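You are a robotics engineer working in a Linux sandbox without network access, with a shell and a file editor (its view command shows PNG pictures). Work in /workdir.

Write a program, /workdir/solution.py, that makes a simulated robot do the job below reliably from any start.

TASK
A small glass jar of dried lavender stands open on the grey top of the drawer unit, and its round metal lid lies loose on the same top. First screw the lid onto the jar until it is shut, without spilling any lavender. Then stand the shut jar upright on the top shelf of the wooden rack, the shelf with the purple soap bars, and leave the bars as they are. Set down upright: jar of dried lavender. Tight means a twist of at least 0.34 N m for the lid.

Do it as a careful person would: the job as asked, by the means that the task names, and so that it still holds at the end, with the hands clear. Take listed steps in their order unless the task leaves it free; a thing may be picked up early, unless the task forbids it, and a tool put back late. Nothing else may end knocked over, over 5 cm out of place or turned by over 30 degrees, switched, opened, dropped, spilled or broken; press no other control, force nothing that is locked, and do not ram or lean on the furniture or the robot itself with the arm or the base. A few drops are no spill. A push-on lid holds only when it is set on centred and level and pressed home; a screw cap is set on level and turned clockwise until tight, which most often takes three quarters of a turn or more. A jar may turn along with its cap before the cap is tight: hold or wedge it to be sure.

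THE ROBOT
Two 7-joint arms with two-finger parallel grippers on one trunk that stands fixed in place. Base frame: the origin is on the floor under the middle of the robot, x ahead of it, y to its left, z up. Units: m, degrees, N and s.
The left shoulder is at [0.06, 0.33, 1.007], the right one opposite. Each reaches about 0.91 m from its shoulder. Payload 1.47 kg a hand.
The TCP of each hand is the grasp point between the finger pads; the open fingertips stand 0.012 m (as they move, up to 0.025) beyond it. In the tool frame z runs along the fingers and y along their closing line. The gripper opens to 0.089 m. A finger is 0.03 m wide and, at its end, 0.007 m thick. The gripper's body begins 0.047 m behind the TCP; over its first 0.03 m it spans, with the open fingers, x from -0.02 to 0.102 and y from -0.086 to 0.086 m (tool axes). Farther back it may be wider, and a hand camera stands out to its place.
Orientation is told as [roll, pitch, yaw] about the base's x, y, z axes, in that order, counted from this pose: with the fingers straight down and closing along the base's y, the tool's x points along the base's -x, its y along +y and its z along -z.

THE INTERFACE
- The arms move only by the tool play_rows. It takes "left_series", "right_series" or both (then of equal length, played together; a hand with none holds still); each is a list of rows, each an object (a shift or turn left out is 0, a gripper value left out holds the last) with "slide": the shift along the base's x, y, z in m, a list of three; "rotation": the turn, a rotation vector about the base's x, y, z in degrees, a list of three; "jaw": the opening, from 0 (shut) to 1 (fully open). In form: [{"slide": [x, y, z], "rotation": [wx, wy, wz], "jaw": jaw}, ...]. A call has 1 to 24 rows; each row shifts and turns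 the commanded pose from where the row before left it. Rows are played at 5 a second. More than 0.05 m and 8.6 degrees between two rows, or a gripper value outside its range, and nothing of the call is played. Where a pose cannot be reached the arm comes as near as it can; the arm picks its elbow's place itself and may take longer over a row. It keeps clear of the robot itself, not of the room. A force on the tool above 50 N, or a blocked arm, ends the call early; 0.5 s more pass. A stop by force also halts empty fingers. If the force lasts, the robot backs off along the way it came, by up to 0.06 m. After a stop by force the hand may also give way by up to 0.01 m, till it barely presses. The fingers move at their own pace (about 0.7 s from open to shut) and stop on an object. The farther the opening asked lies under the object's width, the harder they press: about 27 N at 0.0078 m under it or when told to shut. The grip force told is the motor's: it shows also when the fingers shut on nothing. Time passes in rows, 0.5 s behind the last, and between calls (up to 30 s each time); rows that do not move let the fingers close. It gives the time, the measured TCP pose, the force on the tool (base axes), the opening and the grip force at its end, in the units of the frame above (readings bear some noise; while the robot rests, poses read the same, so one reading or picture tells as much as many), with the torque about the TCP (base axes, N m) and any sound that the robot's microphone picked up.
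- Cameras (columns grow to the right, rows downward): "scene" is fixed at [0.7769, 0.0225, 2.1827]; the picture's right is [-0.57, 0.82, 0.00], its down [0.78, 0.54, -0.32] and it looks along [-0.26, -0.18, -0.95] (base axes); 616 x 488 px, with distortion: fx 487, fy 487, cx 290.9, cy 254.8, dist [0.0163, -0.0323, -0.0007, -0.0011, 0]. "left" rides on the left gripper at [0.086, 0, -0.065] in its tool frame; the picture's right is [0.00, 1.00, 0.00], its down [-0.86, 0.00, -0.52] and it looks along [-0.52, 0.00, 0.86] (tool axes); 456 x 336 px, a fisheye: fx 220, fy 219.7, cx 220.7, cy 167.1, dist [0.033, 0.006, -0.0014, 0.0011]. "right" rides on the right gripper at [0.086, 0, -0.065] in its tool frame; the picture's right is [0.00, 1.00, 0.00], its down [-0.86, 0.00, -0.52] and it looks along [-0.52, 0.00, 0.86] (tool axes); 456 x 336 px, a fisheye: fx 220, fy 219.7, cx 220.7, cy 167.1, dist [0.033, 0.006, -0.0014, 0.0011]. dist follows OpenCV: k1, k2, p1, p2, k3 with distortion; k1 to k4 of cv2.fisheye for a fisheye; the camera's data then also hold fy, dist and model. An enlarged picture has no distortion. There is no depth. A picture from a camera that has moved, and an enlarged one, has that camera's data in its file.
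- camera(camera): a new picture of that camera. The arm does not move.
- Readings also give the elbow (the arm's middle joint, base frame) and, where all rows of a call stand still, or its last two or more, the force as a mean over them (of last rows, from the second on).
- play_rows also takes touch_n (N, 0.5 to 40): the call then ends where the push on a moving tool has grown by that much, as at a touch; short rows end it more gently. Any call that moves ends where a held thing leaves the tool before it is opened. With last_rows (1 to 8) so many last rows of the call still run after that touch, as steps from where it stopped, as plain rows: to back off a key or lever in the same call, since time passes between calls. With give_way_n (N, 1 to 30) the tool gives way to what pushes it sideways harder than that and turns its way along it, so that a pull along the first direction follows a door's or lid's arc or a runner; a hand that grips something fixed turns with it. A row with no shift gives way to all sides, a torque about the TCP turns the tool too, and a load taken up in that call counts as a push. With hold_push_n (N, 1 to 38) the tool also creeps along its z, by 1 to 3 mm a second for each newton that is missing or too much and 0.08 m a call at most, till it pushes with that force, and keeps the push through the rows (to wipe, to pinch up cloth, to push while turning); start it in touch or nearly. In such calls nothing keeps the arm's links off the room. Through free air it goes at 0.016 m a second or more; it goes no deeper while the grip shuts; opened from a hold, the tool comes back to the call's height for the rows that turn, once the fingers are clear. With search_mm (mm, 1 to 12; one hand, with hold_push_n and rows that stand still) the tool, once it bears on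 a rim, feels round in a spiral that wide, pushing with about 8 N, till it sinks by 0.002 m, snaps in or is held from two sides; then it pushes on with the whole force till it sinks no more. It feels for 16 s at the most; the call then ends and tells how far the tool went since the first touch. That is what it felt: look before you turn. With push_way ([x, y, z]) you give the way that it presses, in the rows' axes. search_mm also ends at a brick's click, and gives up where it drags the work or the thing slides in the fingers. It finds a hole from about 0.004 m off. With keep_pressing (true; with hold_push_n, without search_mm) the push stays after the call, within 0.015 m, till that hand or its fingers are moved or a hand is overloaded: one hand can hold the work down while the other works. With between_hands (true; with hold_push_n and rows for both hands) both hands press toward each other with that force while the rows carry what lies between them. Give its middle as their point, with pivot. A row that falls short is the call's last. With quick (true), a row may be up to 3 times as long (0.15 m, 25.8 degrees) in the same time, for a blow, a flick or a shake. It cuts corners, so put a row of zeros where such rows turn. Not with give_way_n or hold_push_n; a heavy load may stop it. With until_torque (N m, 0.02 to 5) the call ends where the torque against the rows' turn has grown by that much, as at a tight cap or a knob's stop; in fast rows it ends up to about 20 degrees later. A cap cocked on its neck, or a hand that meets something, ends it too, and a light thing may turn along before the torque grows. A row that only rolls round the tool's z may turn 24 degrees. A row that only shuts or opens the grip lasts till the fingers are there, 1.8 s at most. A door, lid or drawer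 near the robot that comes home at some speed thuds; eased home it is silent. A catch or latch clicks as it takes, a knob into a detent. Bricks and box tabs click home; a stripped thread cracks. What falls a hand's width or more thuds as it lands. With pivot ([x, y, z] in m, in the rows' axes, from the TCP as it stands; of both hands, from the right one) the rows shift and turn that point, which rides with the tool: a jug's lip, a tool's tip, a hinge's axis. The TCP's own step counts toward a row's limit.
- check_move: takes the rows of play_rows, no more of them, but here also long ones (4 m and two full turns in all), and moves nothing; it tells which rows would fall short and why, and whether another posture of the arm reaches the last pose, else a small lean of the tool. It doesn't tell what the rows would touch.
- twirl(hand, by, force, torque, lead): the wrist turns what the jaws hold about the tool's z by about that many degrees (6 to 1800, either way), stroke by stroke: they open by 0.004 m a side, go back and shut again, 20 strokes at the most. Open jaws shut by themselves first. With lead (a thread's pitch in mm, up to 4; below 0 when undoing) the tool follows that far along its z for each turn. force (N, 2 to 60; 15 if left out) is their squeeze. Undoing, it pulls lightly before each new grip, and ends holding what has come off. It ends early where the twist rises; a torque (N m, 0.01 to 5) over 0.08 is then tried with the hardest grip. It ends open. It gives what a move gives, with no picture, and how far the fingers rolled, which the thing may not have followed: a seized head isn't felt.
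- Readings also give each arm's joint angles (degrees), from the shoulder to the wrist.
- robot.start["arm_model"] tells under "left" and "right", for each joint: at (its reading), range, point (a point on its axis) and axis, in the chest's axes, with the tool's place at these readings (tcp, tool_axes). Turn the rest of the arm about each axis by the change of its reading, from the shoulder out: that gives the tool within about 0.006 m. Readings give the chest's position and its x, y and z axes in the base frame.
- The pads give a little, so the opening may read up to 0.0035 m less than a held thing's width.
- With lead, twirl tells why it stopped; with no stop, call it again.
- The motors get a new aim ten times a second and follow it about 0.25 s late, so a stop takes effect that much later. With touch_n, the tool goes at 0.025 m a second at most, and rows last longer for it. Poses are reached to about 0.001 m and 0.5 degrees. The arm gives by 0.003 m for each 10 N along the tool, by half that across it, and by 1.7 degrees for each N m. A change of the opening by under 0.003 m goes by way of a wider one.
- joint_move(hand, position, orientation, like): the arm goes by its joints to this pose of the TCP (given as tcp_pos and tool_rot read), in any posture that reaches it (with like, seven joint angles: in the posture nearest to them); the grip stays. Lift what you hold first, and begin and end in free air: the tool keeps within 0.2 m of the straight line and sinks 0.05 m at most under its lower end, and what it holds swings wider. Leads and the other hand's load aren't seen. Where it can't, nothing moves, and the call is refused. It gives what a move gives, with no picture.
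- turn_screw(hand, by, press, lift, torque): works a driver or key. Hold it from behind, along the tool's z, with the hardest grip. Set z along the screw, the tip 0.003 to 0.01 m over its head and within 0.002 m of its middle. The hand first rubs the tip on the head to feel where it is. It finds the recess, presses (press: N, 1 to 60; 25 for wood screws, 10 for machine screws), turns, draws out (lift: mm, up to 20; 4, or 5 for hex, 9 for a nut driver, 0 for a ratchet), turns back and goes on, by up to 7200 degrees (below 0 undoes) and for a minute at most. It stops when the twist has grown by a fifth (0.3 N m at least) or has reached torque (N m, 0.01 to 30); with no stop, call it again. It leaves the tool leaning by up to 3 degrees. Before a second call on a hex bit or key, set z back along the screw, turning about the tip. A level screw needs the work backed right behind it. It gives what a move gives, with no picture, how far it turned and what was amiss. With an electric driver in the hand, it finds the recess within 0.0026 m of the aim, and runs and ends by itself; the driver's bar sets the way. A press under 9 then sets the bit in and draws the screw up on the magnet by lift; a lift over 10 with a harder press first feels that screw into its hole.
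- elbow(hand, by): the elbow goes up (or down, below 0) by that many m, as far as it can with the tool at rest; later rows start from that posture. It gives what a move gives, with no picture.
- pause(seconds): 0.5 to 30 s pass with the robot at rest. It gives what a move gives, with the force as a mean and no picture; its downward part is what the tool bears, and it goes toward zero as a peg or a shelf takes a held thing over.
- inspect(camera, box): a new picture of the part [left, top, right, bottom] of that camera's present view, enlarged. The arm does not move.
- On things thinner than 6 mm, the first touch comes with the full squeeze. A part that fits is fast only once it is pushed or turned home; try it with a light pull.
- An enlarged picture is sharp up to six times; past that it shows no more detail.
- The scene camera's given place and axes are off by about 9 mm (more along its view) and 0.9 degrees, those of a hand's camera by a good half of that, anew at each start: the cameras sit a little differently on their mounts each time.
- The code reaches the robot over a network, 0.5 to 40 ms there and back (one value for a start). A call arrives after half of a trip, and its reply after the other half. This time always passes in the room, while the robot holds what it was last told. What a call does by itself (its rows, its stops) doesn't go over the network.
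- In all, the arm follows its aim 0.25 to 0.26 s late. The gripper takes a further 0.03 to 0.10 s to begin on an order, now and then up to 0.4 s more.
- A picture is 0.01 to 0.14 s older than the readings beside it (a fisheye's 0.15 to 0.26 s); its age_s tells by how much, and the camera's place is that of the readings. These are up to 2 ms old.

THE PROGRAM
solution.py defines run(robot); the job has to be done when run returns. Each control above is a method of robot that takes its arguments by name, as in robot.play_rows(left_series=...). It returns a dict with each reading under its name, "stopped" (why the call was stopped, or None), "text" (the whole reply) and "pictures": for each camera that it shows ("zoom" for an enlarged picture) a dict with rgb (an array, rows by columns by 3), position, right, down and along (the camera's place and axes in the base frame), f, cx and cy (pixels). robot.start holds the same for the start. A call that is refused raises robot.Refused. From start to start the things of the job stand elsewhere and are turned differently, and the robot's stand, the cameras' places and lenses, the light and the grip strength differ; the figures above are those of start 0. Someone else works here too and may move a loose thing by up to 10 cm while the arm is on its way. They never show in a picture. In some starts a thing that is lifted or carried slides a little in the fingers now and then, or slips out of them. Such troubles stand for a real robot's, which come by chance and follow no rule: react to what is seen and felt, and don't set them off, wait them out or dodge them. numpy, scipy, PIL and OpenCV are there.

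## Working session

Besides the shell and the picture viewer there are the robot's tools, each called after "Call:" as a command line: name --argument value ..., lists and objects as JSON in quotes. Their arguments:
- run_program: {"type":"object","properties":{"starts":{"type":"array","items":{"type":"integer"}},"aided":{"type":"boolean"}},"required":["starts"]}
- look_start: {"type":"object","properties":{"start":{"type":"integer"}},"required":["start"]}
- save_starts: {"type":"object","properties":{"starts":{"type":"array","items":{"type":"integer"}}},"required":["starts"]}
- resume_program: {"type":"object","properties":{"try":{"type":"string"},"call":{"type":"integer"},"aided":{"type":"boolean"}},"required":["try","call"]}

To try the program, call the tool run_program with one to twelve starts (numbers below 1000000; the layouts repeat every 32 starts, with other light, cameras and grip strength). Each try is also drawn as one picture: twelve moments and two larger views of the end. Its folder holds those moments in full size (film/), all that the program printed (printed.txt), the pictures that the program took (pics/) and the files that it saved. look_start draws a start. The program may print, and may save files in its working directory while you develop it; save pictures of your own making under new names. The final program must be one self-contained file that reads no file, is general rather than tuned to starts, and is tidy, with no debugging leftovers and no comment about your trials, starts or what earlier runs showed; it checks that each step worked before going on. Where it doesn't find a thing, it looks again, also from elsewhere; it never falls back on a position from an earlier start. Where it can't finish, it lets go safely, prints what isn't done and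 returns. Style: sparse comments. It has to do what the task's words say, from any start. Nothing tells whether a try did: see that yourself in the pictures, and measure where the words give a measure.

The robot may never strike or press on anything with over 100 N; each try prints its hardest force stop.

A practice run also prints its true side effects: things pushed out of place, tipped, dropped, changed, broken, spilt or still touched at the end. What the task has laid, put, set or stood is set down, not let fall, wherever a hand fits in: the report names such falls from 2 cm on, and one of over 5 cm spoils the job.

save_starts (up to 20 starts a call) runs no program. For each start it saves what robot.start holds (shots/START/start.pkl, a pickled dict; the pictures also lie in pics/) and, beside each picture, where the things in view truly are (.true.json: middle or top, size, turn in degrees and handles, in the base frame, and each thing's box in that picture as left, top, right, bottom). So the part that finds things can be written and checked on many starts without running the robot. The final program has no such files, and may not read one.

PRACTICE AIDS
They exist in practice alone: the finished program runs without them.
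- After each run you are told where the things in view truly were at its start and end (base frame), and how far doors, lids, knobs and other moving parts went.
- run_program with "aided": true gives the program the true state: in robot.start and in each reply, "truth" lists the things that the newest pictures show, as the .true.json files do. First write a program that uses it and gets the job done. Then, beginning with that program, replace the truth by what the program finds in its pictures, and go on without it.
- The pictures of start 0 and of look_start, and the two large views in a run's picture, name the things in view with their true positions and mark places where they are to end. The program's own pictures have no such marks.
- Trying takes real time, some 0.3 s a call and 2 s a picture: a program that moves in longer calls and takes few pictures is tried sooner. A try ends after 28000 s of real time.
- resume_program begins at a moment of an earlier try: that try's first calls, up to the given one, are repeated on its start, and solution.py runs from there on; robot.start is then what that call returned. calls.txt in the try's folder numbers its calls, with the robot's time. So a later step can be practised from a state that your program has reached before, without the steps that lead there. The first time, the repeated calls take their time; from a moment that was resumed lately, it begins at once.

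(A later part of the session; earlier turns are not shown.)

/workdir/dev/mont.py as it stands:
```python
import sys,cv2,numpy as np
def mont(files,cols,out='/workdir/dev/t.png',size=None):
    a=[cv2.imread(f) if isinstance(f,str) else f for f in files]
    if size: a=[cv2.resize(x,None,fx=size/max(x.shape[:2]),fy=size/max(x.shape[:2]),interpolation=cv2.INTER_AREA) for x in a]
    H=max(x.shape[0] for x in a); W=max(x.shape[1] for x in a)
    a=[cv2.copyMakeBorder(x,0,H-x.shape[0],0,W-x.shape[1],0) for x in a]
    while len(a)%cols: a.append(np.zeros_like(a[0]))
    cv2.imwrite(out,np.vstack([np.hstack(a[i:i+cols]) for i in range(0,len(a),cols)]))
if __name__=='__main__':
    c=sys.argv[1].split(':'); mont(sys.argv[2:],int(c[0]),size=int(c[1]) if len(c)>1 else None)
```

View /workdir/dev/t.png

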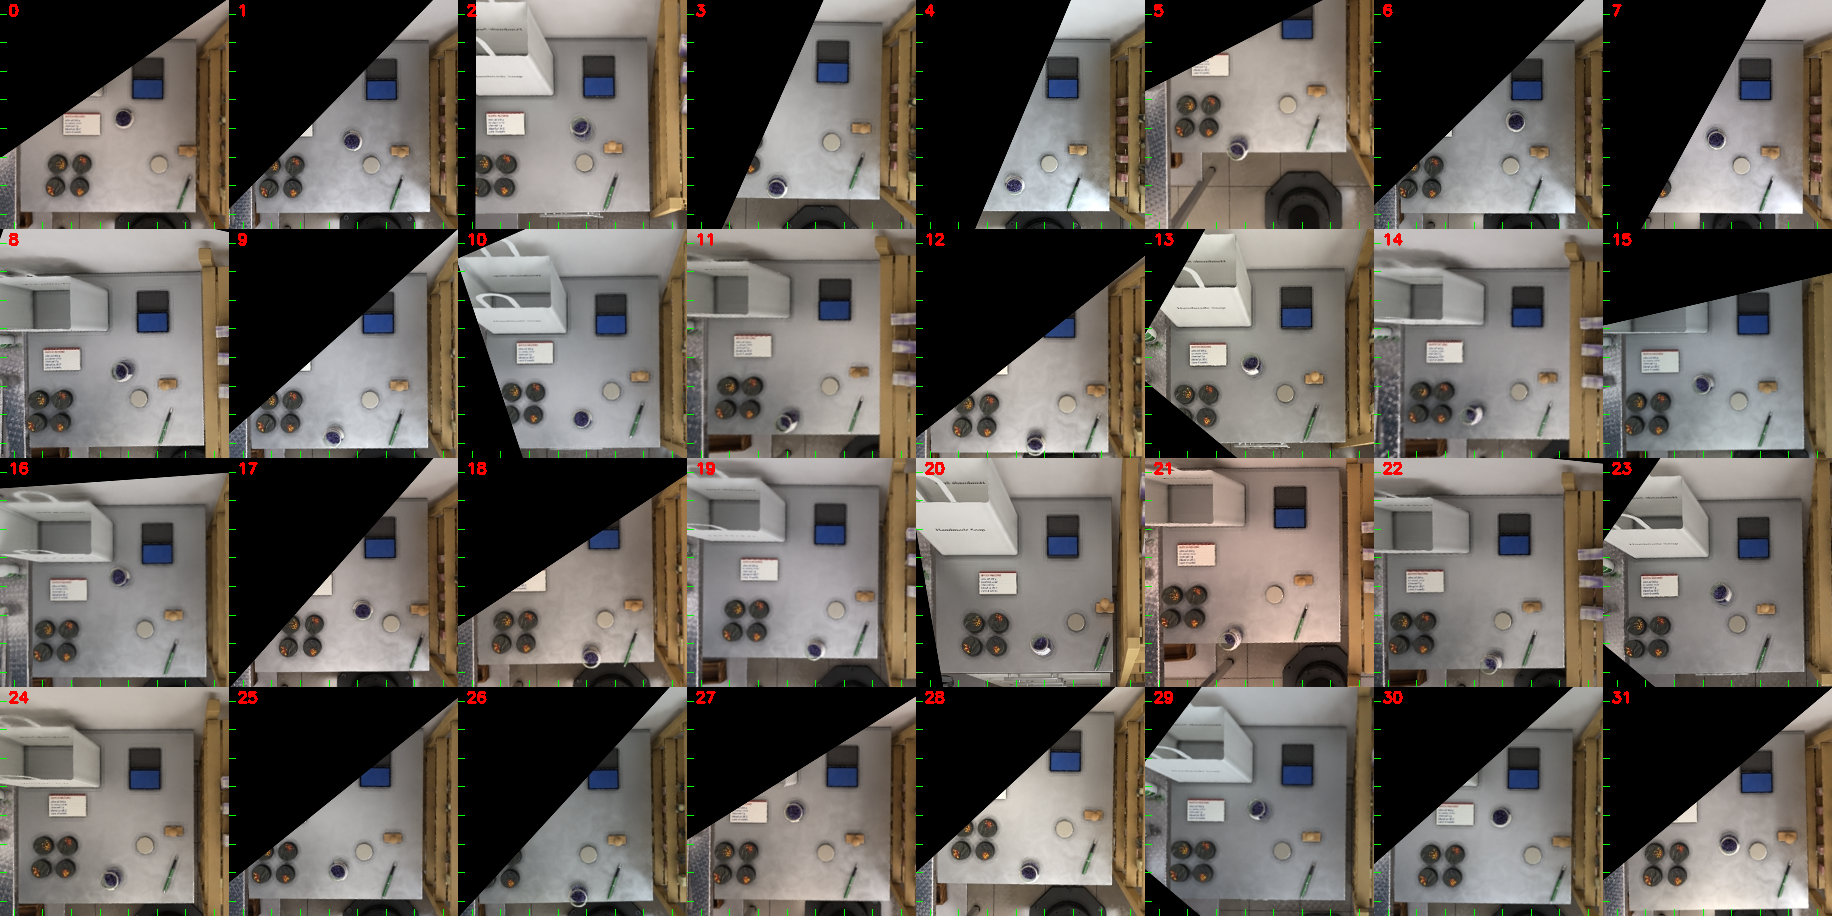

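Call:
run_program --starts '[5]' --aided true

```text
start 5: the program ran to its end; ended at 40 s after 22 calls; force stops 0; side effects: none; picture: runs/006_start5/film.png
truly, at the start (base frame, m): jar of lavender middle [0.626, 0.233, 0.946], turned -91.0 degrees; top shelf of the curing rack top [0.89, -0.325, 1.25], turned -90.0 degrees; lavender soap bar middle [0.702, -0.36, 1.281], turned -95.0 degrees; charcoal swirl soap bar middle [0.706, -0.358, 1.031], turned -91.0 degrees; charcoal swirl soap bar middle [0.7, -0.247, 1.031], turned -92.0 degrees
truly, at the end (base frame, m): jar of lavender middle [0.626, 0.233, 0.946], turned -91.0 degrees; top shelf of the curing rack top [0.89, -0.325, 1.25], turned -90.0 degrees; lavender soap bar middle [0.702, -0.36, 1.281], turned -95.0 degrees; lavender soap bar middle [0.773, -0.361, 1.281], turned -90.0 degrees; lavender soap bar middle [0.847, -0.254, 1.281], turned -95.0 degrees; charcoal swirl soap bar middle [0.7, -0.247, 1.031], turned -92.0 degrees; round charcoal soap middle [0.69, 0.34, 0.912], turned -20.0 degrees; round charcoal soap middle [0.69, 0.424, 0.912], turned -90.0 degrees; charcoal swirl soap bar middle [0.772, -0.247, 1.031], turned -84.0 degrees; charcoal swirl soap bar middle [0.706, -0.358, 1.031], turned -91.0 degrees
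truly, parts that move: top base unit drawer slides from 0 (shut) to 475 (open) mm: 0 at the start, 0 to 0 on the way, 0 at the end
 can: row 5 (row 5: the arm is stretched; short by 0.027 m and 0.0 degrees)
   > the right upper arm leant on something, up to 12 N
   > hardest press of base, trunk or arm so far: 53 N
   > stops so far: 5
right 38.9 [0.5002, -0.1089, 1.3416] [-0.2, 51.4, -155.9] q [23.2, 22.4, 17.0, 23.3, 164.5, -83.8, -174.0] el [0.198, -0.252, 1.2574] w 0.0885 0.1 F [0.3, -0.6, 0.5] [0.01, 0.0, 0.02] None
   > right hand out of reach, approached as far as the arm can: row 4 (row 4: joint 6 at its end (1 is at the shoulder); short by 0.04 m and 4.0 degrees)
   > hardest press of base, trunk or arm so far: 53 N
   > stops so far: 5
right 39.6 [0.5013, -0.1096, 1.3408] [-0.1, 51.3, -155.8] q [23.0, 22.6, 17.5, 23.1, 164.2, -83.9, -174.0] el [0.2009, -0.2518, 1.2584] w 0.0885 0.1 F [-0.2, 0.1, 0.0] [-0.01, 0.02, -0.04] None
   > right hand out of reach, approached as far as the arm can: row 1 (row 1: joint 6 at its end (1 is at the shoulder); short by 0.039 m and 2.0 degrees)
   > hardest press of base, trunk or arm so far: 53 N
   > stops so far: 5
{'name': 'jar of lavender', 'centre': [0.626, 0.233, 0.946], 'size': [0.068, 0.068, 0.093], 'yaw': -91.0, 'tilt': 0, 'foot_top_z': [0.9, 0.993]}
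{'name': 'top shelf of the curing rack', 'top': [0.89, -0.325, 1.25], 'size': [0.28, 0.5], 'yaw': -90.0}
{'name': 'lavender soap bar', 'centre': [0.702, -0.36, 1.281], 'size': [0.085, 0.028, 0.061], 'yaw': -95.0, 'tilt': 0, 'foot_top_z': [1.25, 1.311]}
{'name': 'lavender soap bar', 'centre': [0.773, -0.361, 1.281], 'size': [0.085, 0.028, 0.061], 'yaw': -90.0, 'tilt': 0, 'foot_top_z': [1.25, 1.311]}
{'name': 'lavender soap bar', 'centre': [0.847, -0.254, 1.281], 'size': [0.085, 0.026, 0.061], 'yaw': -95.0, 'tilt': 0, 'foot_top_z': [1.25, 1.311]}
{'name': 'charcoal swirl soap bar', 'centre': [0.7, -0.247, 1.031], 'size': [0.085, 0.029, 0.061], 'yaw': -92.0, 'tilt': 0, 'foot_top_z': [1.0, 1.061]}
{'name': 'round charcoal soap', 'centre': [0.69, 0.34, 0.912], 'size': [0.065, 0.065, 0.024], 'yaw': -20.0, 'tilt': 0, 'foot_top_z': [0.9, 0.924]}
{'name': 'round charcoal soap', 'centre': [0.69, 0.424, 0.912], 'size': [0.065, 0.065, 0.024], 'yaw': -90.0, 'tilt': 0, 'foot_top_z': [0.9, 0.924]}
{'name': 'charcoal swirl soap bar', 'centre': [0.772, -0.247, 1.031], 'size': [0.085, 0.026, 0.061], 'yaw': -84.0, 'tilt': 0, 'foot_top_z': [1.0, 1.061]}
{'name': 'charcoal swirl soap bar', 'centre': [0.706, -0.358, 1.031], 'size': [0.085, 0.026, 0.061], 'yaw': -91.0, 'tilt': 0, 'foot_top_z': [1.0, 1.061]}
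```

```bash
cd /workdir; grep -v "^{'name'\|hardest press\|stops so far" runs/006_start5/printed.txt | cut -c1-230; grep "'lid'\|stamp\|pen'\|bag" runs/006_start5/printed.txt
```

```text
want [  39.  -34.  -20.  100.  -12.  112. -163.]
left 1.7 [0.3301, 0.33, 1.2302] [0.1, 0.0, 0.0] q [39.4, -33.8, -20.7, 99.4, -12.4, 112.3, -162.8] el [-0.022, 0.4215, 1.2791] w 0.0889 0.1 F [-0.4, 0.4, 1.2] [-0.02, 0.0, 0.03] None
want [  19.  -31.  -10.  100.   -6.  110. -172.]
left 2.8 [0.3299, 0.3296, 1.2295] [0.1, 0.1, -0.1] q [20.3, -31.0, -11.0, 100.0, -6.2, 110.5, -171.5] el [-0.038, 0.3751, 1.2872] w 0.0889 0.0 F [-0.5, -0.2, 0.5] [0.02, -0.03, -0.01] None
want [  10.   -4.    0.   91.    0.   93. -170.]
left 4.8 [0.4988, 0.2505, 1.1509] [0.0, -0.1, 0.0] q [11.8, -4.2, -1.5, 91.3, -0.1, 92.8, -169.6] el [0.0889, 0.3266, 1.3013] w 0.0889 0.1 F [1.0, -0.7, -0.2] [0.0, 0.01, -0.01] None
left 7.1 [0.6194, 0.0986, 1.0997] [0.0, -0.1, 0.1] q [20.1, 31.6, 4.4, 51.6, -2.4, 96.7, -156.4] el [0.245, 0.2579, 1.227] w 0.0889 0.0 F [0.2, 0.1, 0.7] [0.01, -0.01, 0.01] None
left 9.0 [0.5008, 0.304, 1.1517] [-0.1, 0.0, 0.0] q [24.0, -5.2, -19.2, 91.9, -1.6, 93.0, -175.3] el [0.0883, 0.3336, 1.3033] w 0.0889 0.0 F [-0.1, 0.2, -0.2] [0.02, -0.02, 0.01] None
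left 11.7 [0.6224, 0.0983, 1.0992] [0.0, -0.1, 0.1] q [28.0, 32.8, -10.5, 50.2, 5.7, 97.3, -160.1] el [0.2439, 0.2444, 1.2256] w 0.0889 0.0 F [-0.1, -0.7, 0.1] [-0.01, 0.0, 0.01] None
left 14.0 [0.399, 0.3513, 1.199] [-0.1, -0.1, 0.0] q [25.3, -23.0, -20.0, 99.1, -7.8, 102.4, -175.0] el [0.0058, 0.376, 1.2963] w 0.0889 0.1 F [-0.6, 0.0, 0.5] [-0.01, -0.02, 0.0] None
left 16.4 [0.6194, 0.1007, 1.1005] [0.0, 0.0, 0.0] q [28.8, 31.9, -11.9, 51.6, 6.3, 97.1, -160.5] el [0.2394, 0.2432, 1.2297] w 0.0889 0.2 F [-0.4, -0.7, -1.1] [0.0, 0.0, 0.0] None
left 18.6 [0.6199, 0.1017, 1.0991] [-0.3, -0.1, -42.6] q [-6.3, 65.1, 114.4, 46.7, -86.3, 124.0, -175.5] el [0.3206, 0.3126, 1.1487] w 0.0889 0.1 F [1.1, -1.4, -0.3] [0.0, 0.0, 0.0] None
   > left hand out of reach, approached as far as the arm can: row 6 (row 6: joint 7 at its end (1 is at the shoulder); short by 0.002 m and 4.0 degrees)
left 21.7 [0.4002, 0.3481, 1.202] [-0.2, -0.1, -42.5] q [-53.7, 71.9, 150.2, 89.0, -57.6, 146.0, -159.0] el [0.241, 0.5275, 1.1421] w 0.0889 0.0 F [-0.2, 0.4, -0.6] [-0.02, -0.01, 0.0] None
right 23.4 [0.349, -0.103, 1.2016] [-0.1, 0.0, -0.1] q [66.0, -17.0, -21.1, 93.8, -6.3, 102.1, -135.5] el [0.0589, -0.3736, 1.3029] w 0.0885 0.0 F [-0.7, 0.2, 0.3] [0.03, 0.01, -0.04] None
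want [ 38.  -7.   2. 146.   6. -44.  -4.]
right 27.2 [0.4994, 0.0002, 1.1495] [0.9, 85.0, -144.0] q [134.3, -40.1, -70.8, 141.1, 35.1, -58.7, -60.8] el [0.217, -0.422, 1.2433] w 0.0885 0.0 F [-0.5, 0.0, -0.2] [0.01, -0.02, 0.04] None
right 28.2 [0.5134, 0.0176, 1.1188] [1.8, 84.8, -143.4] q [144.0, -40.5, -82.4, 139.3, 29.2, -61.9, -57.2] el [0.2413, -0.3955, 1.2333] w 0.0885 0.0 F [0.0, 0.0, -0.3] [0.03, 0.0, -0.03] stopped in row 3 (right hand): the arm was 
   > the right upper arm leant on something, up to 54 N
   > stopped in row 3 (right hand): the arm was blocked; the commanded pose is now the measured one
right 29.6 [0.5139, 0.0174, 1.1186] [2.4, 84.8, -142.8] q [144.0, -40.6, -82.5, 139.3, 29.0, -61.9, -57.2] el [0.2413, -0.3955, 1.2333] w 0.0885 0.0 F [0.1, -0.1, -0.3] [-0.01, 0.0, 0.01] stopped in row 1 (right hand): the arm was
   > the right upper arm leant on something, up to 53 N
   > stopped in row 1 (right hand): the arm was blocked (upper arm on something outside); the commanded pose is now the measured one
want [   0.  -21.   35.  129.  172.   17. -161.]
right 30.7 [0.5163, 0.0117, 1.1196] [2.1, 84.7, -144.0] q [143.3, -40.1, -82.1, 139.2, 29.8, -61.9, -57.2] el [0.2385, -0.3987, 1.2369] w 0.0885 0.1 F [-0.1, -0.6, 0.9] [0.0, 0.03, 0.01] stopped (right hand): the arm was blocked (
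   > the right upper arm leant on something, up to 53 N
   > stopped (right hand): the arm was blocked (upper arm on something outside); the commanded pose is now the measured one
right 31.4 [0.52, 0.0105, 1.1183] [2.8, 84.6, -143.6] q [143.3, -40.2, -82.7, 139.0, 29.5, -61.7, -57.1] el [0.2375, -0.3965, 1.2322] w 0.0885 0.0 F [-0.6, 0.2, 0.5] [-0.02, 0.04, -0.01] stopped in row 2 (right hand): the arm was 
   > the right upper arm leant on something, up to 50 N
   > stopped in row 2 (right hand): the arm was blocked; the commanded pose is now the measured one
right 33.2 [0.5018, 0.0008, 1.1522] [-0.2, 54.2, -145.1] q [141.3, -27.6, -72.1, 101.1, 113.0, -48.3, -126.1] el [0.1873, -0.3693, 1.275] w 0.0885 0.0 F [1.0, -0.5, -0.1] [0.03, 0.02, 0.02] stopped in row 5 (right hand): the arm w
   > the right upper arm leant on something, up to 37 N
   > stopped in row 5 (right hand): the arm was blocked; the commanded pose is now the measured one
right 37.0 [0.5003, -0.0016, 1.3009] [-0.1, 51.4, -145.0] q [31.7, 26.9, 20.6, 26.8, 162.0, -76.3, -173.3] el [0.1985, -0.2242, 1.2472] w 0.0885 0.2 F [0.4, -0.4, 0.2] [0.01, 0.03, -0.01] None
   > right hand out of reach, approached as far as the arm can: row 5 (row 5: the arm is stretched; short by 0.027 m and 0.0 degrees)
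   > the right upper arm leant on something, up to 12 N
right 38.9 [0.5002, -0.1089, 1.3416] [-0.2, 51.4, -155.9] q [23.2, 22.4, 17.0, 23.3, 164.5, -83.8, -174.0] el [0.198, -0.252, 1.2574] w 0.0885 0.1 F [0.3, -0.6, 0.5] [0.01, 0.0, 0.02] None
   > right hand out of reach, approached as far as the arm can: row 4 (row 4: joint 6 at its end (1 is at the shoulder); short by 0.04 m and 4.0 degrees)
right 39.6 [0.5013, -0.1096, 1.3408] [-0.1, 51.3, -155.8] q [23.0, 22.6, 17.5, 23.1, 164.2, -83.9, -174.0] el [0.2009, -0.2518, 1.2584] w 0.0885 0.1 F [-0.2, 0.1, 0.0] [-0.01, 0.02, -0.04] None
   > right hand out of reach, approached as far as the arm can: row 1 (row 1: joint 6 at its end (1 is at the shoulder); short by 0.039 m and 2.0 degrees)
{'name': 'pen', 'centre': [0.67, -0.026, 0.905], 'size': [0.142, 0.012, 0.01], 'yaw': -20.0, 'tilt': 0, 'foot_top_z': [0.9, 0.91]}
{'name': 'lid', 'centre': [0.77, 0.064, 0.907], 'size': [0.058, 0.057, 0.015], 'yaw': -90.0, 'tilt': 0, 'foot_top_z': [0.9, 0.915]}
{'name': 'rubber stamp', 'centre': [0.82, -0.036, 0.939], 'size': [0.062, 0.032, 0.078], 'yaw': -90.0, 'tilt': 0, 'foot_top_z': [0.9, 0.978], 'handles': [[0.82, -0.036, 0.961]]}
{'name': 'top base unit drawer', 'centre': [0.837, 0.17, 0.779], 'handles': [[0.592, 0.17, 0.797]], 'moves': 'slides', 'axis': [-1.0, 0.0, 0.0], 'now': 0.0, 'shut_open': [0.0, 0.475]}
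```

```bash
cd /workdir/dev; cat > lib1.py <<'E'
from collections import namedtuple
import cv2
import numpy as np
from scipy.spatial.transform import Rotation as Rot
import warnings
warnings.simplefilter('ignore')
np.set_printoptions(precision=4,suppress=True,linewidth=170)
UP=np.array([0.,0.,1.])
R0=np.diag([-1.,1.,-1.])
def unit(v):
    v=np.asarray(v,float); return v/np.linalg.norm(v)
def rot_of(rpy): return Rot.from_euler('xyz',rpy,degrees=True).as_matrix()@R0
def rpy_of(R): return Rot.from_matrix(R@R0.T).as_euler('xyz',degrees=True)
def axis_rot(a,ang):
    x,y,z=a; K=np.array([[0,-z,y],[z,0,-x],[-y,x,0]])
    return np.eye(3)+np.sin(ang)*K+(1-np.cos(ang))*K@K
def frame(heading,dip=90):
    h,d=np.radians([heading,dip])
    z=np.array([np.cos(h)*np.cos(d),np.sin(h)*np.cos(d),-np.sin(d)])
    y=np.array([np.sin(h),-np.cos(h),0.])
    return np.column_stack([np.cross(y,z),y,z])
class Arm:
    def __init__(s,start,hand):
        m=start['arm_model'][hand]
        c=np.array(start['chest position']); A=np.array(start['chest axes']).T
        s.q0=np.radians(m['at']); s.lim=np.radians(m['range'])
        s.pts=np.array(m['point'])@A.T+c
        s.axes=np.array([unit(a) for a in m['axis']])@A.T
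        s.tcp=A@np.array(m['tcp'])+c
        s.R=A@Rot.from_matrix(np.array(m['tool_axes']).T).as_matrix()
    def fk(s,q):
        R=np.eye(3); t=np.zeros(3); P=[];A=[]
        for i in range(7):
            p=R@s.pts[i]+t; a=R@s.axes[i]; P.append(p);A.append(a)
            Q=axis_rot(a,q[i]-s.q0[i]); R=Q@R; t=Q@(t-p)+p
        return R@s.tcp+t,R@s.R,np.array(P),np.array(A)
    def ik(s,p,R,q=None):
        if q is None:
            d=p-s.pts[0]
            q=np.array([np.arctan2(d[1],d[0])*s.axes[0,2],0.2,0,1.5,0,np.arcsin(np.clip(-R[2,2],-1,1))-0.2,0])
        q=np.array(q,float); w=np.array([0,0,1,0,0.5,0,0])*0.01
        for i in range(60):
            t,Q,P,A=s.fk(q)
            e=np.r_[p-t,0.3*Rot.from_matrix(R@Q.T).as_rotvec()]
            J=np.vstack([np.cross(A,t-P).T,0.3*A.T])
            k=w**2*(i<30)
            dq=np.linalg.solve(J.T@J+np.diag(k+3e-5),J.T@e-k*q)
            q=np.clip(q+dq*min(1,0.4/max(np.abs(dq).max(),1e-9)),s.lim[:,0]+0.05,s.lim[:,1]-0.05)
            if i>30 and np.linalg.norm(e)<2e-4: return q
        return None
def line(p0,Q,p1,R1,step=0.04,turn=8,jaw=None):
    w=Rot.from_matrix(R1@Q.T).as_rotvec(degrees=True); d=np.array(p1)-p0
    n=max(1,int(np.ceil(max(np.linalg.norm(d)/step,np.linalg.norm(w)/turn))))
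    row={'slide':(d/n).tolist(),'rotation':(w/n).tolist()}
    if jaw is not None: row['jaw']=jaw
    return [row]*n
class Bot:
    def __init__(s,robot):
        s.robot=robot; s.r=robot.start; s.arm={h:Arm(robot.start,h) for h in ('left','right')}
    def pose(s,h): return np.array(s.r[h+'_tcp_pos']),rot_of(s.r[h+'_tool_rot'])
    def show(s,h):
        r=s.r; print(h[0],r['t'],r[h+'_tcp_pos'],r[h+'_tool_rot'],'q',np.round(r[h+'_joint angles']).astype(int),'w',r[h+'_grip_width'],r[h+'_grip_force'],'F',r.get(h+'_mean force',r[h+'_ft_force']),r[h+'_ft_torque'])
        for l in r['text'].split('\n'):
            if not l.startswith(('t:','left_','right_','chest','left joints','right joints','hardest','stops so')): print('   >',l)
    def rows(s,h,rows,**k):
        s.r=s.robot.play_rows(**{h+'_series':rows},**k); s.show(h); return s.r
    def go(s,h,p,R=None,step=0.04,jaw=None,**k):
        p0,Q=s.pose(h); rows=line(p0,Q,p,Q if R is None else R,step,jaw=jaw)+[{}]*2
        for i in range(0,len(rows),24):
            if s.rows(h,rows[i:i+24],**k)['stopped']: break
    def jm(s,h,p,R):
        q=s.arm[h].ik(np.array(p,float),R)
        print('want',np.degrees(q).round(0))
        s.r=s.robot.joint_move(hand=h,position=list(map(float,p)),orientation=rpy_of(R).tolist(),like=np.degrees(q).tolist()); s.show(h)
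    def jaw(s,h,w): s.rows(h,[{'jaw':min(1,w/0.089)},{},{}])
    def truth(s,name,cam=None):
        r=s.robot.camera(camera=cam) if cam else s.r
        for t in r['truth']:
            if t['name'].startswith(name): print('   T',t); return t
def project(cam,P):
    P=np.atleast_2d(P)-cam['position']
    x,y,z=P@cam['right'],P@cam['down'],P@cam['along']
    a,b=x/z,y/z
    m=cam.get('model')
    if m=='fisheye':
        r=np.hypot(x,y); th=np.arctan2(r,z); k=cam['dist']
        d=th*(1+k[0]*th**2+k[1]*th**4+k[2]*th**6+k[3]*th**8)/np.maximum(r,1e-9); a,b=x*d,y*d
    elif m:
        k1,k2,p1,p2,k3=cam['dist']; r2=a*a+b*b; g=1+k1*r2+k2*r2**2+k3*r2**3
        a,b=a*g+2*p1*a*b+p2*(r2+2*a*a),b*g+p1*(r2+2*b*b)+2*p2*a*b
    return np.c_[cam['cx']+cam['f']*a,cam['cy']+cam.get('fy',cam['f'])*b]
def zoom(robot,name,cam,P,half):
    u,v=project(cam,P)[0]
    H,W=cam['rgb'].shape[:2]
    return robot.inspect(camera=name,box=[int(max(0,u-half)),int(max(0,v-half)),int(min(W,u+half)),int(min(H,v+half))])
E
cd /workdir; cat dev/lib1.py > solution.py; cat >> solution.py <<'E'
def run(robot):
    b=Bot(robot); sc=robot.start['pictures']['scene']
    jar=np.array(b.truth('jar')['centre'])
    b.jm('left',[0.33,0.33,1.23],frame(-90))
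    b.jm('left',[0.45,0.2,1.15],frame(-20))
    b.go('left',[0.55,0.05,1.08])
    lid=np.array(b.truth('lid','left')['centre'])
    b.go('left',[0.60,0.12,1.05],frame(30))
    b.jaw('left',0.057)
    b.go('left',[0.62,0.14,0.94])
    b.go('left',[0.62,0.14,0.90],step=0.002,touch_n=2)
    b.go('left',[0.62,0.14,0.96])
    b.go('left',[lid[0],lid[1],0.98],frame(30),jaw=0.85)
    b.truth('lid','left')
    b.go('left',[lid[0],lid[1],0.9225])
    b.jaw('left',0)
    b.truth('lid','left')
    b.go('left',[lid[0],lid[1],1.04])
    b.go('left',[lid[0]+0.03,lid[1]+0.1,1.04],frame(95))
    b.truth('lid','left')
    hd=np.degrees(np.arctan2(jar[1]+0.33,jar[0]-0.06)); d=np.array([np.cos(np.radians(hd)),np.sin(np.radians(hd)),0])
    b.go('right',[0.30,-0.15,1.2])
    b.jm('right',[0.33,-0.08,1.15],frame(130))
    b.jm('right',[0.33,-0.08,1.15],frame(hd))
    b.jm('right',[0.36,-0.04,1.1],frame(hd,60))
    b.jm('right',[0.39,-0.0,1.05],frame(hd,30))
    g=np.array([jar[0],jar[1],0.945])-0.003*d
    b.jm('right',g-0.1*d+0.04*UP,frame(hd,8))
    b.truth('jar','right')
    b.go('right',g-0.06*d)
    b.truth('jar','right')
    b.go('right',g,step=0.02,touch_n=3)
    b.jaw('right',0)
    b.truth('jar','right')
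    zoom(robot,'scene',sc,jar,90)
E
```

```text
(no output)
```

Call:
run_program --starts '[10]' --aided true

```text
start 10: the program ran to its end; ended at 40 s after 30 calls; force stops 0; side effects: lavender jar/cap is still touched; picture: runs/007_start10/film.png
truly, at the start (base frame, m): jar of lavender middle [0.502, 0.13, 0.946], turned 84.0 degrees; top shelf of the curing rack top [0.69, -0.325, 1.25], turned -90.0 degrees; lavender soap bar middle [0.502, -0.36, 1.281], turned -95.0 degrees; lavender soap bar middle [0.573, -0.361, 1.281], turned -90.0 degrees; charcoal swirl soap bar middle [0.506, -0.358, 1.031], turned -91.0 degrees; charcoal swirl soap bar middle [0.5, -0.247, 1.031], turned -92.0 degrees; charcoal swirl soap bar middle [0.58, -0.36, 1.031], turned -85.0 degrees; charcoal swirl soap bar middle [0.572, -0.247, 1.031], turned -84.0 degrees; lavender soap bar middle [0.647, -0.254, 1.281], turned -95.0 degrees; round charcoal soap middle [0.519, 0.306, 0.912], turned -20.0 degrees; round charcoal soap middle [0.519, 0.39, 0.912], turned -90.0 degrees; charcoal swirl soap bar middle [0.649, -0.254, 1.031], turned -87.0 degrees; lavender soap bar middle [0.73, -0.36, 1.281], turned -90.0 degrees; lavender soap bar middle [0.726, -0.253, 1.281], turned -93.0 degrees; round charcoal soap middle [0.599, 0.298, 0.912], turned 120.0 degrees; round charcoal soap middle [0.599, 0.382, 0.912], turned 50.0 degrees
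truly, at the end (base frame, m): jar of lavender middle [0.502, 0.13, 0.946], turned 84.0 degrees; top shelf of the curing rack top [0.69, -0.325, 1.25], turned -90.0 degrees; lid middle [0.628, 0.131, 1.025], turned -25.0 degrees; pen middle [0.499, -0.06, 0.905], turned -20.0 degrees; round charcoal soap middle [0.599, 0.298, 0.912], turned 120.0 degrees; rubber stamp middle [0.649, -0.07, 0.939], turned -90.0 degrees; round charcoal soap middle [0.519, 0.306, 0.912], turned -20.0 degrees; pad of batch records middle [0.739, 0.3, 0.904], turned -90.0 degrees; top base unit drawer middle [0.637, 0.17, 0.779], slid to 0.0 (shut 0.0, open 0.475); ink pad middle [0.87, 0.03, 0.908], turned -90.0 degrees; round charcoal soap middle [0.599, 0.382, 0.912], turned 50.0 degrees; round charcoal soap middle [0.519, 0.39, 0.912], turned -90.0 degrees; paper bag middle [0.88, 0.32, 1.045]; charcoal swirl soap bar middle [0.5, -0.247, 1.031], turned -92.0 degrees; charcoal swirl soap bar middle [0.572, -0.247, 1.031], turned -84.0 degrees; charcoal swirl soap bar middle [0.649, -0.254, 1.031], turned -87.0 degrees
truly, parts that move: top base unit drawer slides from 0 (shut) to 475 (open) mm: 0 at the start, 0 to 0 on the way, 0 at the end
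.0578 28.3 F [0.0, 0.05, 0.08] [-0.05, 0.0, 0.03]
   T {'name': 'lid', 'centre': [0.629, 0.132, 1.025], 'size': [0.058, 0.057, 0.015], 'yaw': -25.0, 'tilt': 0, 'foot_top_z': [1.017, 1.032]}
r 26.5 [0.3009, -0.1499, 1.1991] [0.0, 0.0, 0.0] q [  63  -30  -16  104   -8  104 -133] w 0.0888 0.0 F [0.07, 0.39, 0.01] [0.02, 0.0, -0.01]
want [ 43. -19.   0. 106.  -0.  93. -87.]
r 28.1 [0.3302, -0.0798, 1.1499] [-0.1, 0.2, -49.9] q [ 42 -19   0 106   0  93 -88] w 0.0888 0.1 F [0.1, -0.2, 0.4] [0.02, 0.01, 0.01]
want [ 43. -19.   0. 106.  -0.  93.  -3.]
r 30.4 [0.3297, -0.08, 1.1501] [-0.1, 0.1, -133.7] q [ 40 -19   2 106   1  93  -4] w 0.0888 0.1 F [-0.1, 1.4, -0.2] [-0.01, 0.01, 0.03]
want [ 44. -35.  -0. 138.   1.  47.  -3.]
r 32.1 [0.3601, -0.0402, 1.0996] [-0.2, 30.0, -134.0] q [ 42 -35   1 138   3  47  -4] w 0.0888 0.1 F [0.1, 0.4, -0.1] [0.01, 0.03, 0.03]
want [ 49. -26.  -4. 161.   0. -15.  -2.]
r 34.0 [0.3902, 0.0001, 1.0498] [0.5, 59.9, -133.3] q [ 49 -26  -4 161   4 -14  -5] w 0.0888 0.1 F [0.8, 0.5, 1.1] [-0.02, 0.01, 0.01]
want [ 46.  19.  -0. 151.   0. -72.  -0.]
r 36.1 [0.4313, 0.0557, 0.9847] [0.3, 81.7, -133.5] q [-12  38  66 151   7 -73 -36] w 0.0888 0.0 F [-0.2, 0.4, -0.9] [0.01, 0.0, 0.0]
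   T {'name': 'jar of lavender', 'centre': [0.502, 0.13, 0.946], 'size': [0.068, 0.068, 0.093], 'yaw': 84.0, 'tilt': 0, 'foot_top_z': [0.9, 0.993]}
r 37.7 [0.4509, 0.0775, 0.9481] [1.4, 81.7, -132.9] q [ -3  47  58 143   4 -76 -39] w 0.0888 0.0 F [1.9, 3.23, -3.59] [-0.04, -0.03, -0.11]
   > the right forearm leant on something, up to 27 N
   > stopped in row 4 (right hand): the arm was blocked (forearm on something outside); the commanded pose is now the measured one
   T {'name': 'jar of lavender', 'centre': [0.502, 0.13, 0.946], 'size': [0.068, 0.068, 0.093], 'yaw': 84.0, 'tilt': 0, 'foot_top_z': [0.9, 0.993]}
r 38.7 [0.4498, 0.0792, 0.9462] [2.9, 81.5, -131.1] q [ -3  47  57 143   4 -75 -39] w 0.0888 0.0 F [0.5, 0.7, -0.6] [0.02, 0.0, 0.02]
   > the right forearm leant on something, up to 57 N
   > stopped in row 1 (right hand): the arm was blocked (forearm on something outside); the commanded pose is now the measured one
r 40.4 [0.4512, 0.0777, 0.9449] [2.8, 81.3, -131.5] q [ -3  47  57 143   4 -75 -39] w 0.0 23.0 F [-0.06, -0.01, -0.09] [-0.03, -0.03, 0.01]
   > the right forearm leant on something, up to 41 N
   T {'name': 'jar of lavender', 'centre': [0.502, 0.13, 0.946], 'size': [0.068, 0.068, 0.093], 'yaw': 84.0, 'tilt': 0, 'foot_top_z': [0.9, 0.993]}
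```

```bash
cd /workdir; head -32 runs/007_start10/printed.txt | cut -c1-200; ls runs/007_start10/pics/*png; python3 dev/mont.py 3:500 $(ls runs/007_start10/pics/*png | tail -n +4 | tail -8) runs/007_start10/film/11*
```

```text
   T {'name': 'jar of lavender', 'centre': [0.502, 0.13, 0.946], 'size': [0.068, 0.068, 0.093], 'yaw': 84.0, 'tilt': 0, 'foot_top_z': [0.9, 0.993]}
want [ -0. -30.  -0. 100.   0. 110. -90.]
l 2.4 [0.3298, 0.3301, 1.2296] [0.0, -0.1, 90.0] q [  0 -30   0 100   0 110 -90] w 0.089 0.0 F [-0.6, 0.0, 0.6] [0.01, 0.01, 0.01]
want [ 18. -11.  -0.  98.   0.  92.  -2.]
l 4.8 [0.4499, 0.1994, 1.15] [0.3, 0.0, 160.0] q [ 18 -11   0  98   0  92  -2] w 0.089 0.1 F [0.1, -1.1, 0.8] [-0.04, -0.01, -0.01]
l 6.7 [0.55, 0.0505, 1.0806] [0.0, 0.0, 160.2] q [25 18  6 75 -2 87 11] w 0.089 0.1 F [0.5, -0.31, -0.11] [0.0, 0.03, 0.04]
   T {'name': 'lid', 'centre': [0.599, 0.03, 0.907], 'size': [0.058, 0.057, 0.015], 'yaw': -90.0, 'tilt': 0, 'foot_top_z': [0.9, 0.915]}
l 9.0 [0.5994, 0.1203, 1.0494] [-0.2, -0.1, -150.1] q [23 21 -2 76  1 83 51] w 0.089 0.1 F [0.28, 0.13, -0.11] [-0.02, 0.04, 0.04]
l 10.5 [0.5994, 0.1203, 1.0494] [-0.2, -0.1, -150.1] q [23 21 -2 76  1 83 51] w 0.0566 0.0 F [-0.03, 0.0, -0.05] [-0.02, 0.03, 0.02]
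l 12.0 [0.6199, 0.1396, 0.94] [0.0, 0.0, -150.2] q [21 25 -2 89  1 67 48] w 0.0566 0.2 F [0.34, -0.16, -0.32] [-0.03, 0.01, 0.02]
l 14.9 [0.6205, 0.1391, 0.9217] [0.0, 0.0, -150.2] q [21 26 -2 90  1 64 48] w 0.0566 0.1 F [-0.5, 0.0, 0.6] [-0.01, 0.0, -0.04]
   > stopped in row 12 (left hand): the force on the tool changed by as much as was asked; the commanded pose now lies on the row's line, as far along as the tool got
l 16.0 [0.6198, 0.141, 0.9596] [0.0, 0.0, -150.2] q [20 24 -2 87  1 70 48] w 0.0566 0.0 F [-0.07, 0.11, 0.64] [0.01, 0.01, 0.01]
l 17.5 [0.5992, 0.0298, 0.9799] [0.0, 0.1, -150.2] q [29 30  0 75  0 76 59] w 0.076 0.1 F [-0.01, -0.21, 0.11] [-0.04, 0.0, -0.02]
   T {'name': 'lid', 'centre': [0.599, 0.03, 0.907], 'size': [0.058, 0.057, 0.015], 'yaw': -90.0, 'tilt': 0, 'foot_top_z': [0.9, 0.915]}
l 18.8 [0.5977, 0.0293, 0.923] [0.0, 0.0, -150.2] q [29 31  0 82  0 67 59] w 0.076 0.1 F [0.21, -0.18, -0.46] [0.01, -0.02, 0.03]
l 20.3 [0.5982, 0.0294, 0.9232] [0.0, 0.0, -150.2] q [29 31  0 82  0 67 59] w 0.0578 27.5 F [-0.18, -0.12, 0.21] [0.01, 0.03, 0.0]
   T {'name': 'lid', 'centre': [0.599, 0.03, 0.908], 'size': [0.058, 0.057, 0.015], 'yaw': -90.0, 'tilt': 0, 'foot_top_z': [0.9, 0.915]}
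l 21.9 [0.6006, 0.0298, 1.0402] [0.0, 0.1, -150.2] q [29 31  0 63  0 86 59] w 0.0578 28.2 F [-0.36, 0.43, 0.28] [0.02, -0.04, -0.03]
l 24.6 [0.6289, 0.1307, 1.0399] [0.1, -0.1, -85.0] q [ 27  27 -11  70   5  84 112] w 0.0578 28.3 F [0.0, 0.05, 0.08] [-0.05, 0.0, 0.03]
   T {'name': 'lid', 'centre': [0.629, 0.132, 1.025], 'size': [0.058, 0.057, 0.015], 'yaw': -25.0, 'tilt': 0, 'foot_top_z': [1.017, 1.032]}
r 26.5 [0.3009, -0.1499, 1.1991] [0.0, 0.0, 0.0] q [  63  -30  -16  104   -8  104 -133] w 0.0888 0.0 F [0.07, 0.39, 0.01] [0.02, 0.0, -0.01]
want [ 43. -19.   0. 106.  -0.  93. -87.]
r 28.1 [0.3302, -0.0798, 1.1499] [-0.1, 0.2, -49.9] q [ 42 -19   0 106   0  93 -88] w 0.0888 0.1 F [0.1, -0.2, 0.4] [0.02, 0.01, 0.01]
want [ 43. -19.   0. 106.  -0.  93.  -3.]
r 30.4 [0.3297, -0.08, 1.1501] [-0.1, 0.1, -133.7] q [ 40 -19   2 106   1  93  -4] w 0.0888 0.1 F [-0.1, 1.4, -0.2] [-0.01, 0.01, 0.03]
want [ 44. -35.  -0. 138.   1.  47.  -3.]
r 32.1 [0.3601, -0.0402, 1.0996] [-0.2, 30.0, -134.0] q [ 42 -35   1 138   3  47  -4] w 0.0888 0.1 F [0.1, 0.4, -0.1] [0.01, 0.03, 0.03]
want [ 49. -26.  -4. 161.   0. -15.  -2.]
r 34.0 [0.3902, 0.0001, 1.0498] [0.5, 59.9, -133.3] q [ 49 -26  -4 161   4 -14  -5] w 0.0888 0.1 F [0.8, 0.5, 1.1] [-0.02, 0.01, 0.01]
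want [ 46.  19.  -0. 151.   0. -72.  -0.]
r 36.1 [0.4313, 0.0557, 0.9847] [0.3, 81.7, -133.5] q [-12  38  66 151   7 -73 -36] w 0.0888 0.0 F [-0.2, 0.4, -0.9] [0.01, 0.0, 0.0]
runs/007_start10/pics/000_left.png
runs/007_start10/pics/000_right.png
runs/007_start10/pics/000_scene.png
runs/007_start10/pics/005_left.png
runs/007_start10/pics/014_left.png
runs/007_start10/pics/017_left.png
runs/007_start10/pics/021_left.png
runs/007_start10/pics/030_right.png
runs/007_start10/pics/032_right.png
runs/007_start10/pics/035_right.png
runs/007_start10/pics/036_zoom.png
```

View /workdir/dev/t.png

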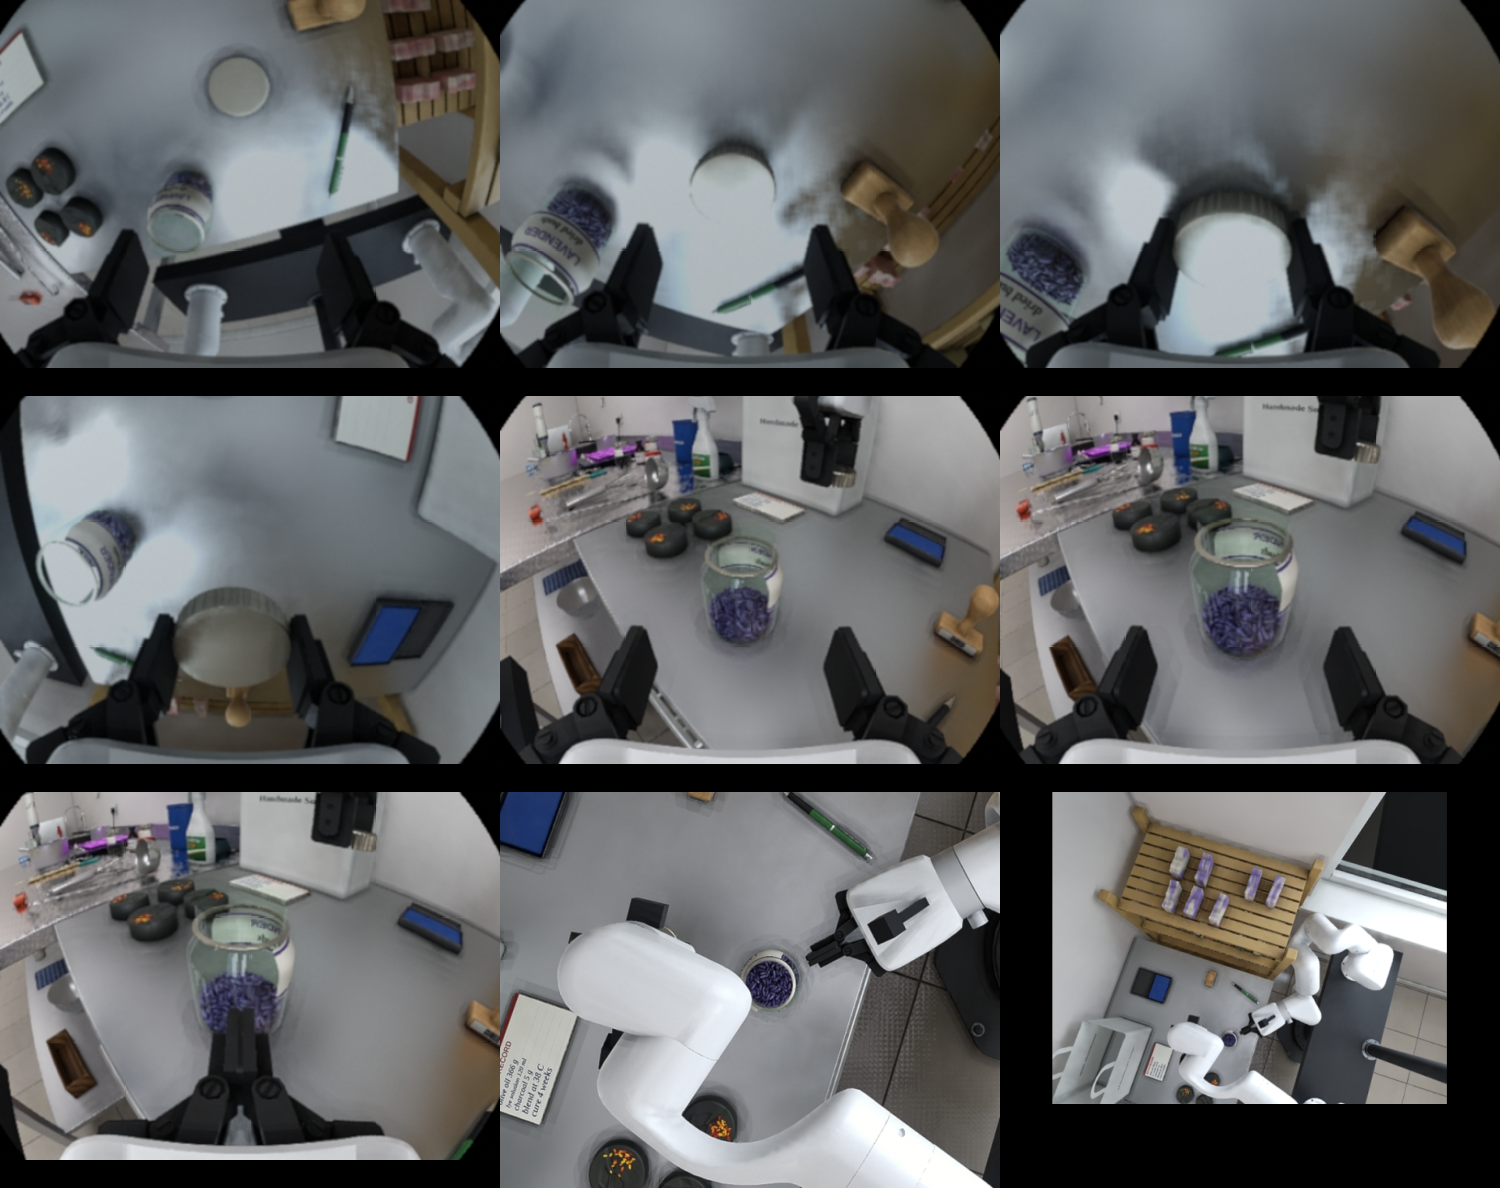

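```bash
cd /workdir; cat dev/lib1.py > solution.py; cat >> solution.py <<'E'
def run(robot):
    b=Bot(robot)
    hd=46; d=np.array([np.cos(np.radians(hd)),np.sin(np.radians(hd)),0])
    b.go('right',[0.33,-0.08,1.2])
    b.jm('right',[0.33,-0.08,1.15],frame(hd))
    print('rows')
    b.go('right',[0.38,-0.0,1.12],frame(hd,60))
    b.go('right',[0.42,0.04,1.08],frame(hd,30))
    b.go('right',[0.43,0.055,0.985],frame(hd,8))
    b.go('right',[0.50,0.13,0.945],frame(hd,8))
    print('same pose')
    b.jm('right',[0.50,0.13,0.945],frame(hd,8))
    b.go('right',[0.43,0.055,0.985],frame(hd,8))
    b.jm('right',[0.43,0.055,0.985],frame(hd,8))
    b.go('right',[0.43,0.055,1.1],frame(hd,8))
    b.jm('right',[0.43,0.055,1.1],frame(hd,8))
    b.r=robot.elbow(hand='right',by=0.1); b.show('right')
    b.go('right',[0.55,0.1,1.1],frame(40,35))
    b.go('right',[0.55,0.0,1.35],frame(35,35))
    b.go('right',[0.55,-0.24,1.37],frame(10,35))
    b.go('right',[0.73,-0.24,1.37],frame(8,35))
    robot.camera(camera='right')
    b.go('right',[0.65,-0.0,1.37],frame(25,35))
    b.go('right',[0.65,0.15,1.05],frame(40,35))
    b.go('right',[0.58,0.1,1.05],frame(40,8))
    b.go('right',[0.65,0.15,0.96],frame(40,8))
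    print(b.r['right_elbow'])
E
```

```text
(no output)
```

Call:
run_program --starts '[5]'

```text
start 5: the program ran to its end; ended at 33 s after 21 calls; force stops 2, the hardest at 58 N; side effects: none; picture: runs/008_start5/film.png
truly, at the start (base frame, m): jar of lavender middle [0.626, 0.233, 0.946], turned -91.0 degrees; top shelf of the curing rack top [0.89, -0.325, 1.25], turned -90.0 degrees; lavender soap bar middle [0.702, -0.36, 1.281], turned -95.0 degrees; charcoal swirl soap bar middle [0.706, -0.358, 1.031], turned -91.0 degrees; charcoal swirl soap bar middle [0.7, -0.247, 1.031], turned -92.0 degrees
truly, at the end (base frame, m): jar of lavender middle [0.626, 0.233, 0.946], turned -91.0 degrees; top shelf of the curing rack top [0.89, -0.325, 1.25], turned -90.0 degrees; lavender soap bar middle [0.847, -0.254, 1.281], turned -95.0 degrees; lavender soap bar middle [0.702, -0.36, 1.281], turned -95.0 degrees; lavender soap bar middle [0.773, -0.361, 1.281], turned -90.0 degrees; charcoal swirl soap bar middle [0.7, -0.247, 1.031], turned -92.0 degrees; lavender soap bar middle [0.926, -0.253, 1.281], turned -93.0 degrees; charcoal swirl soap bar middle [0.772, -0.247, 1.031], turned -84.0 degrees; charcoal swirl soap bar middle [0.849, -0.254, 1.031], turned -87.0 degrees; lavender soap bar middle [0.995, -0.25, 1.281], turned -88.0 degrees; charcoal swirl soap bar middle [0.706, -0.358, 1.031], turned -91.0 degrees; pen middle [0.67, -0.026, 0.905], turned -20.0 degrees; lavender soap bar middle [0.93, -0.36, 1.281], turned -90.0 degrees; rubber stamp middle [0.82, -0.036, 0.939], turned -90.0 degrees; charcoal swirl soap bar middle [0.78, -0.36, 1.031], turned -85.0 degrees; charcoal swirl soap bar middle [0.93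, -0.245, 1.031], turned -90.0 degrees
truly, parts that move: top base unit drawer slides from 0 (shut) to 475 (open) mm: 0 at the start, 0 to 0 on the way, 0 at the end
[0.2, -0.5, -1.0] [0.01, 0.01, -0.01]
r 18.3 [0.4303, 0.0552, 1.1001] [1.5, 81.9, -132.5] q [ 44  -5   2 152   0 -49   0] w 0.0885 0.1 F [-0.1, -0.4, -0.9] [-0.01, -0.02, 0.0]
   > right hand out of reach, approached as far as the arm can: row 1
r 21.2 [0.55, 0.0977, 1.1002] [-0.5, 55.0, -140.7] q [111  13 -69 114  45   8 -33] w 0.0885 0.1 F [0.59, 0.38, -0.3] [-0.04, 0.02, -0.01]
r 23.6 [0.5495, -0.0011, 1.3486] [0.2, 54.9, -144.5] q [ 137   19 -119   88   33   49  -20] w 0.0885 0.0 F [-0.11, -0.32, 0.33] [0.02, -0.02, 0.04]
   > the right upper arm leant on something, up to 34 N
r 25.7 [0.5476, -0.2343, 1.3696] [-0.2, 55.4, -170.3] q [ 135   32 -145   99   37   55  -22] w 0.0885 0.1 F [-0.02, -0.25, 0.16] [0.02, -0.01, 0.02]
   > the right upper arm leant on something, up to 22 N
r 28.2 [0.7079, -0.2519, 1.372] [-0.4, 54.7, -172.3] q [ 136  -17 -114   65  -25   53   11] w 0.0885 0.1 F [5.01, -3.78, 3.16] [0.14, -0.32, 0.07]
   > the right upper arm leant on something, up to 71 N
   > stopped in row 7 (right hand): the arm was blocked (upper arm on something outside); the commanded pose is now the measured one
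r 29.5 [0.6833, -0.1567, 1.3707] [0.0, 55.0, -165.8] q [ 142  -14 -112   68  -25   52   13] w 0.0885 0.0 F [-0.6, -0.4, -0.8] [0.04, -0.03, 0.01]
   > the right upper arm leant on something, up to 47 N
   > stopped in row 4 (right hand): the arm was blocked (upper arm on something outside); the commanded pose is now the measured one
r 30.4 [0.682, -0.1522, 1.3648] [0.1, 54.7, -165.3] q [ 141  -14 -112   70  -24   51   13] w 0.0885 0.0 F [0.5, 0.3, -0.3] [-0.01, -0.02, 0.02]
   > the right upper arm leant on something, up to 41 N
   > stopped in row 2 (right hand): the arm was blocked (upper arm on something outside); the commanded pose is now the measured one
r 31.9 [0.6573, -0.0909, 1.2938] [2.7, 63.0, -154.3] q [ 129    7 -110   99   20   21  -16] w 0.0885 0.2 F [0.5, -0.2, 0.9] [-0.01, 0.06, -0.02]
   > the right upper arm leant on something, up to 27 N
   > stopped in row 5 (right hand): the force on the tool passed its limit at 58 N (the readings are from after the stop); the commanded pose is now the measured one
r 32.9 [0.662, -0.0815, 1.287] [11.0, 63.8, -145.6] q [ 124    6 -104  100   15   18  -15] w 0.0885 0.1 F [-0.3, 0.4, 0.2] [0.02, -0.04, -0.04]
   > stopped in row 2 (right hand): the force on the tool passed its limit at 54 N (the readings are from after the stop); the commanded pose is now the measured one
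[0.0915, -0.2886, 1.2984]
```

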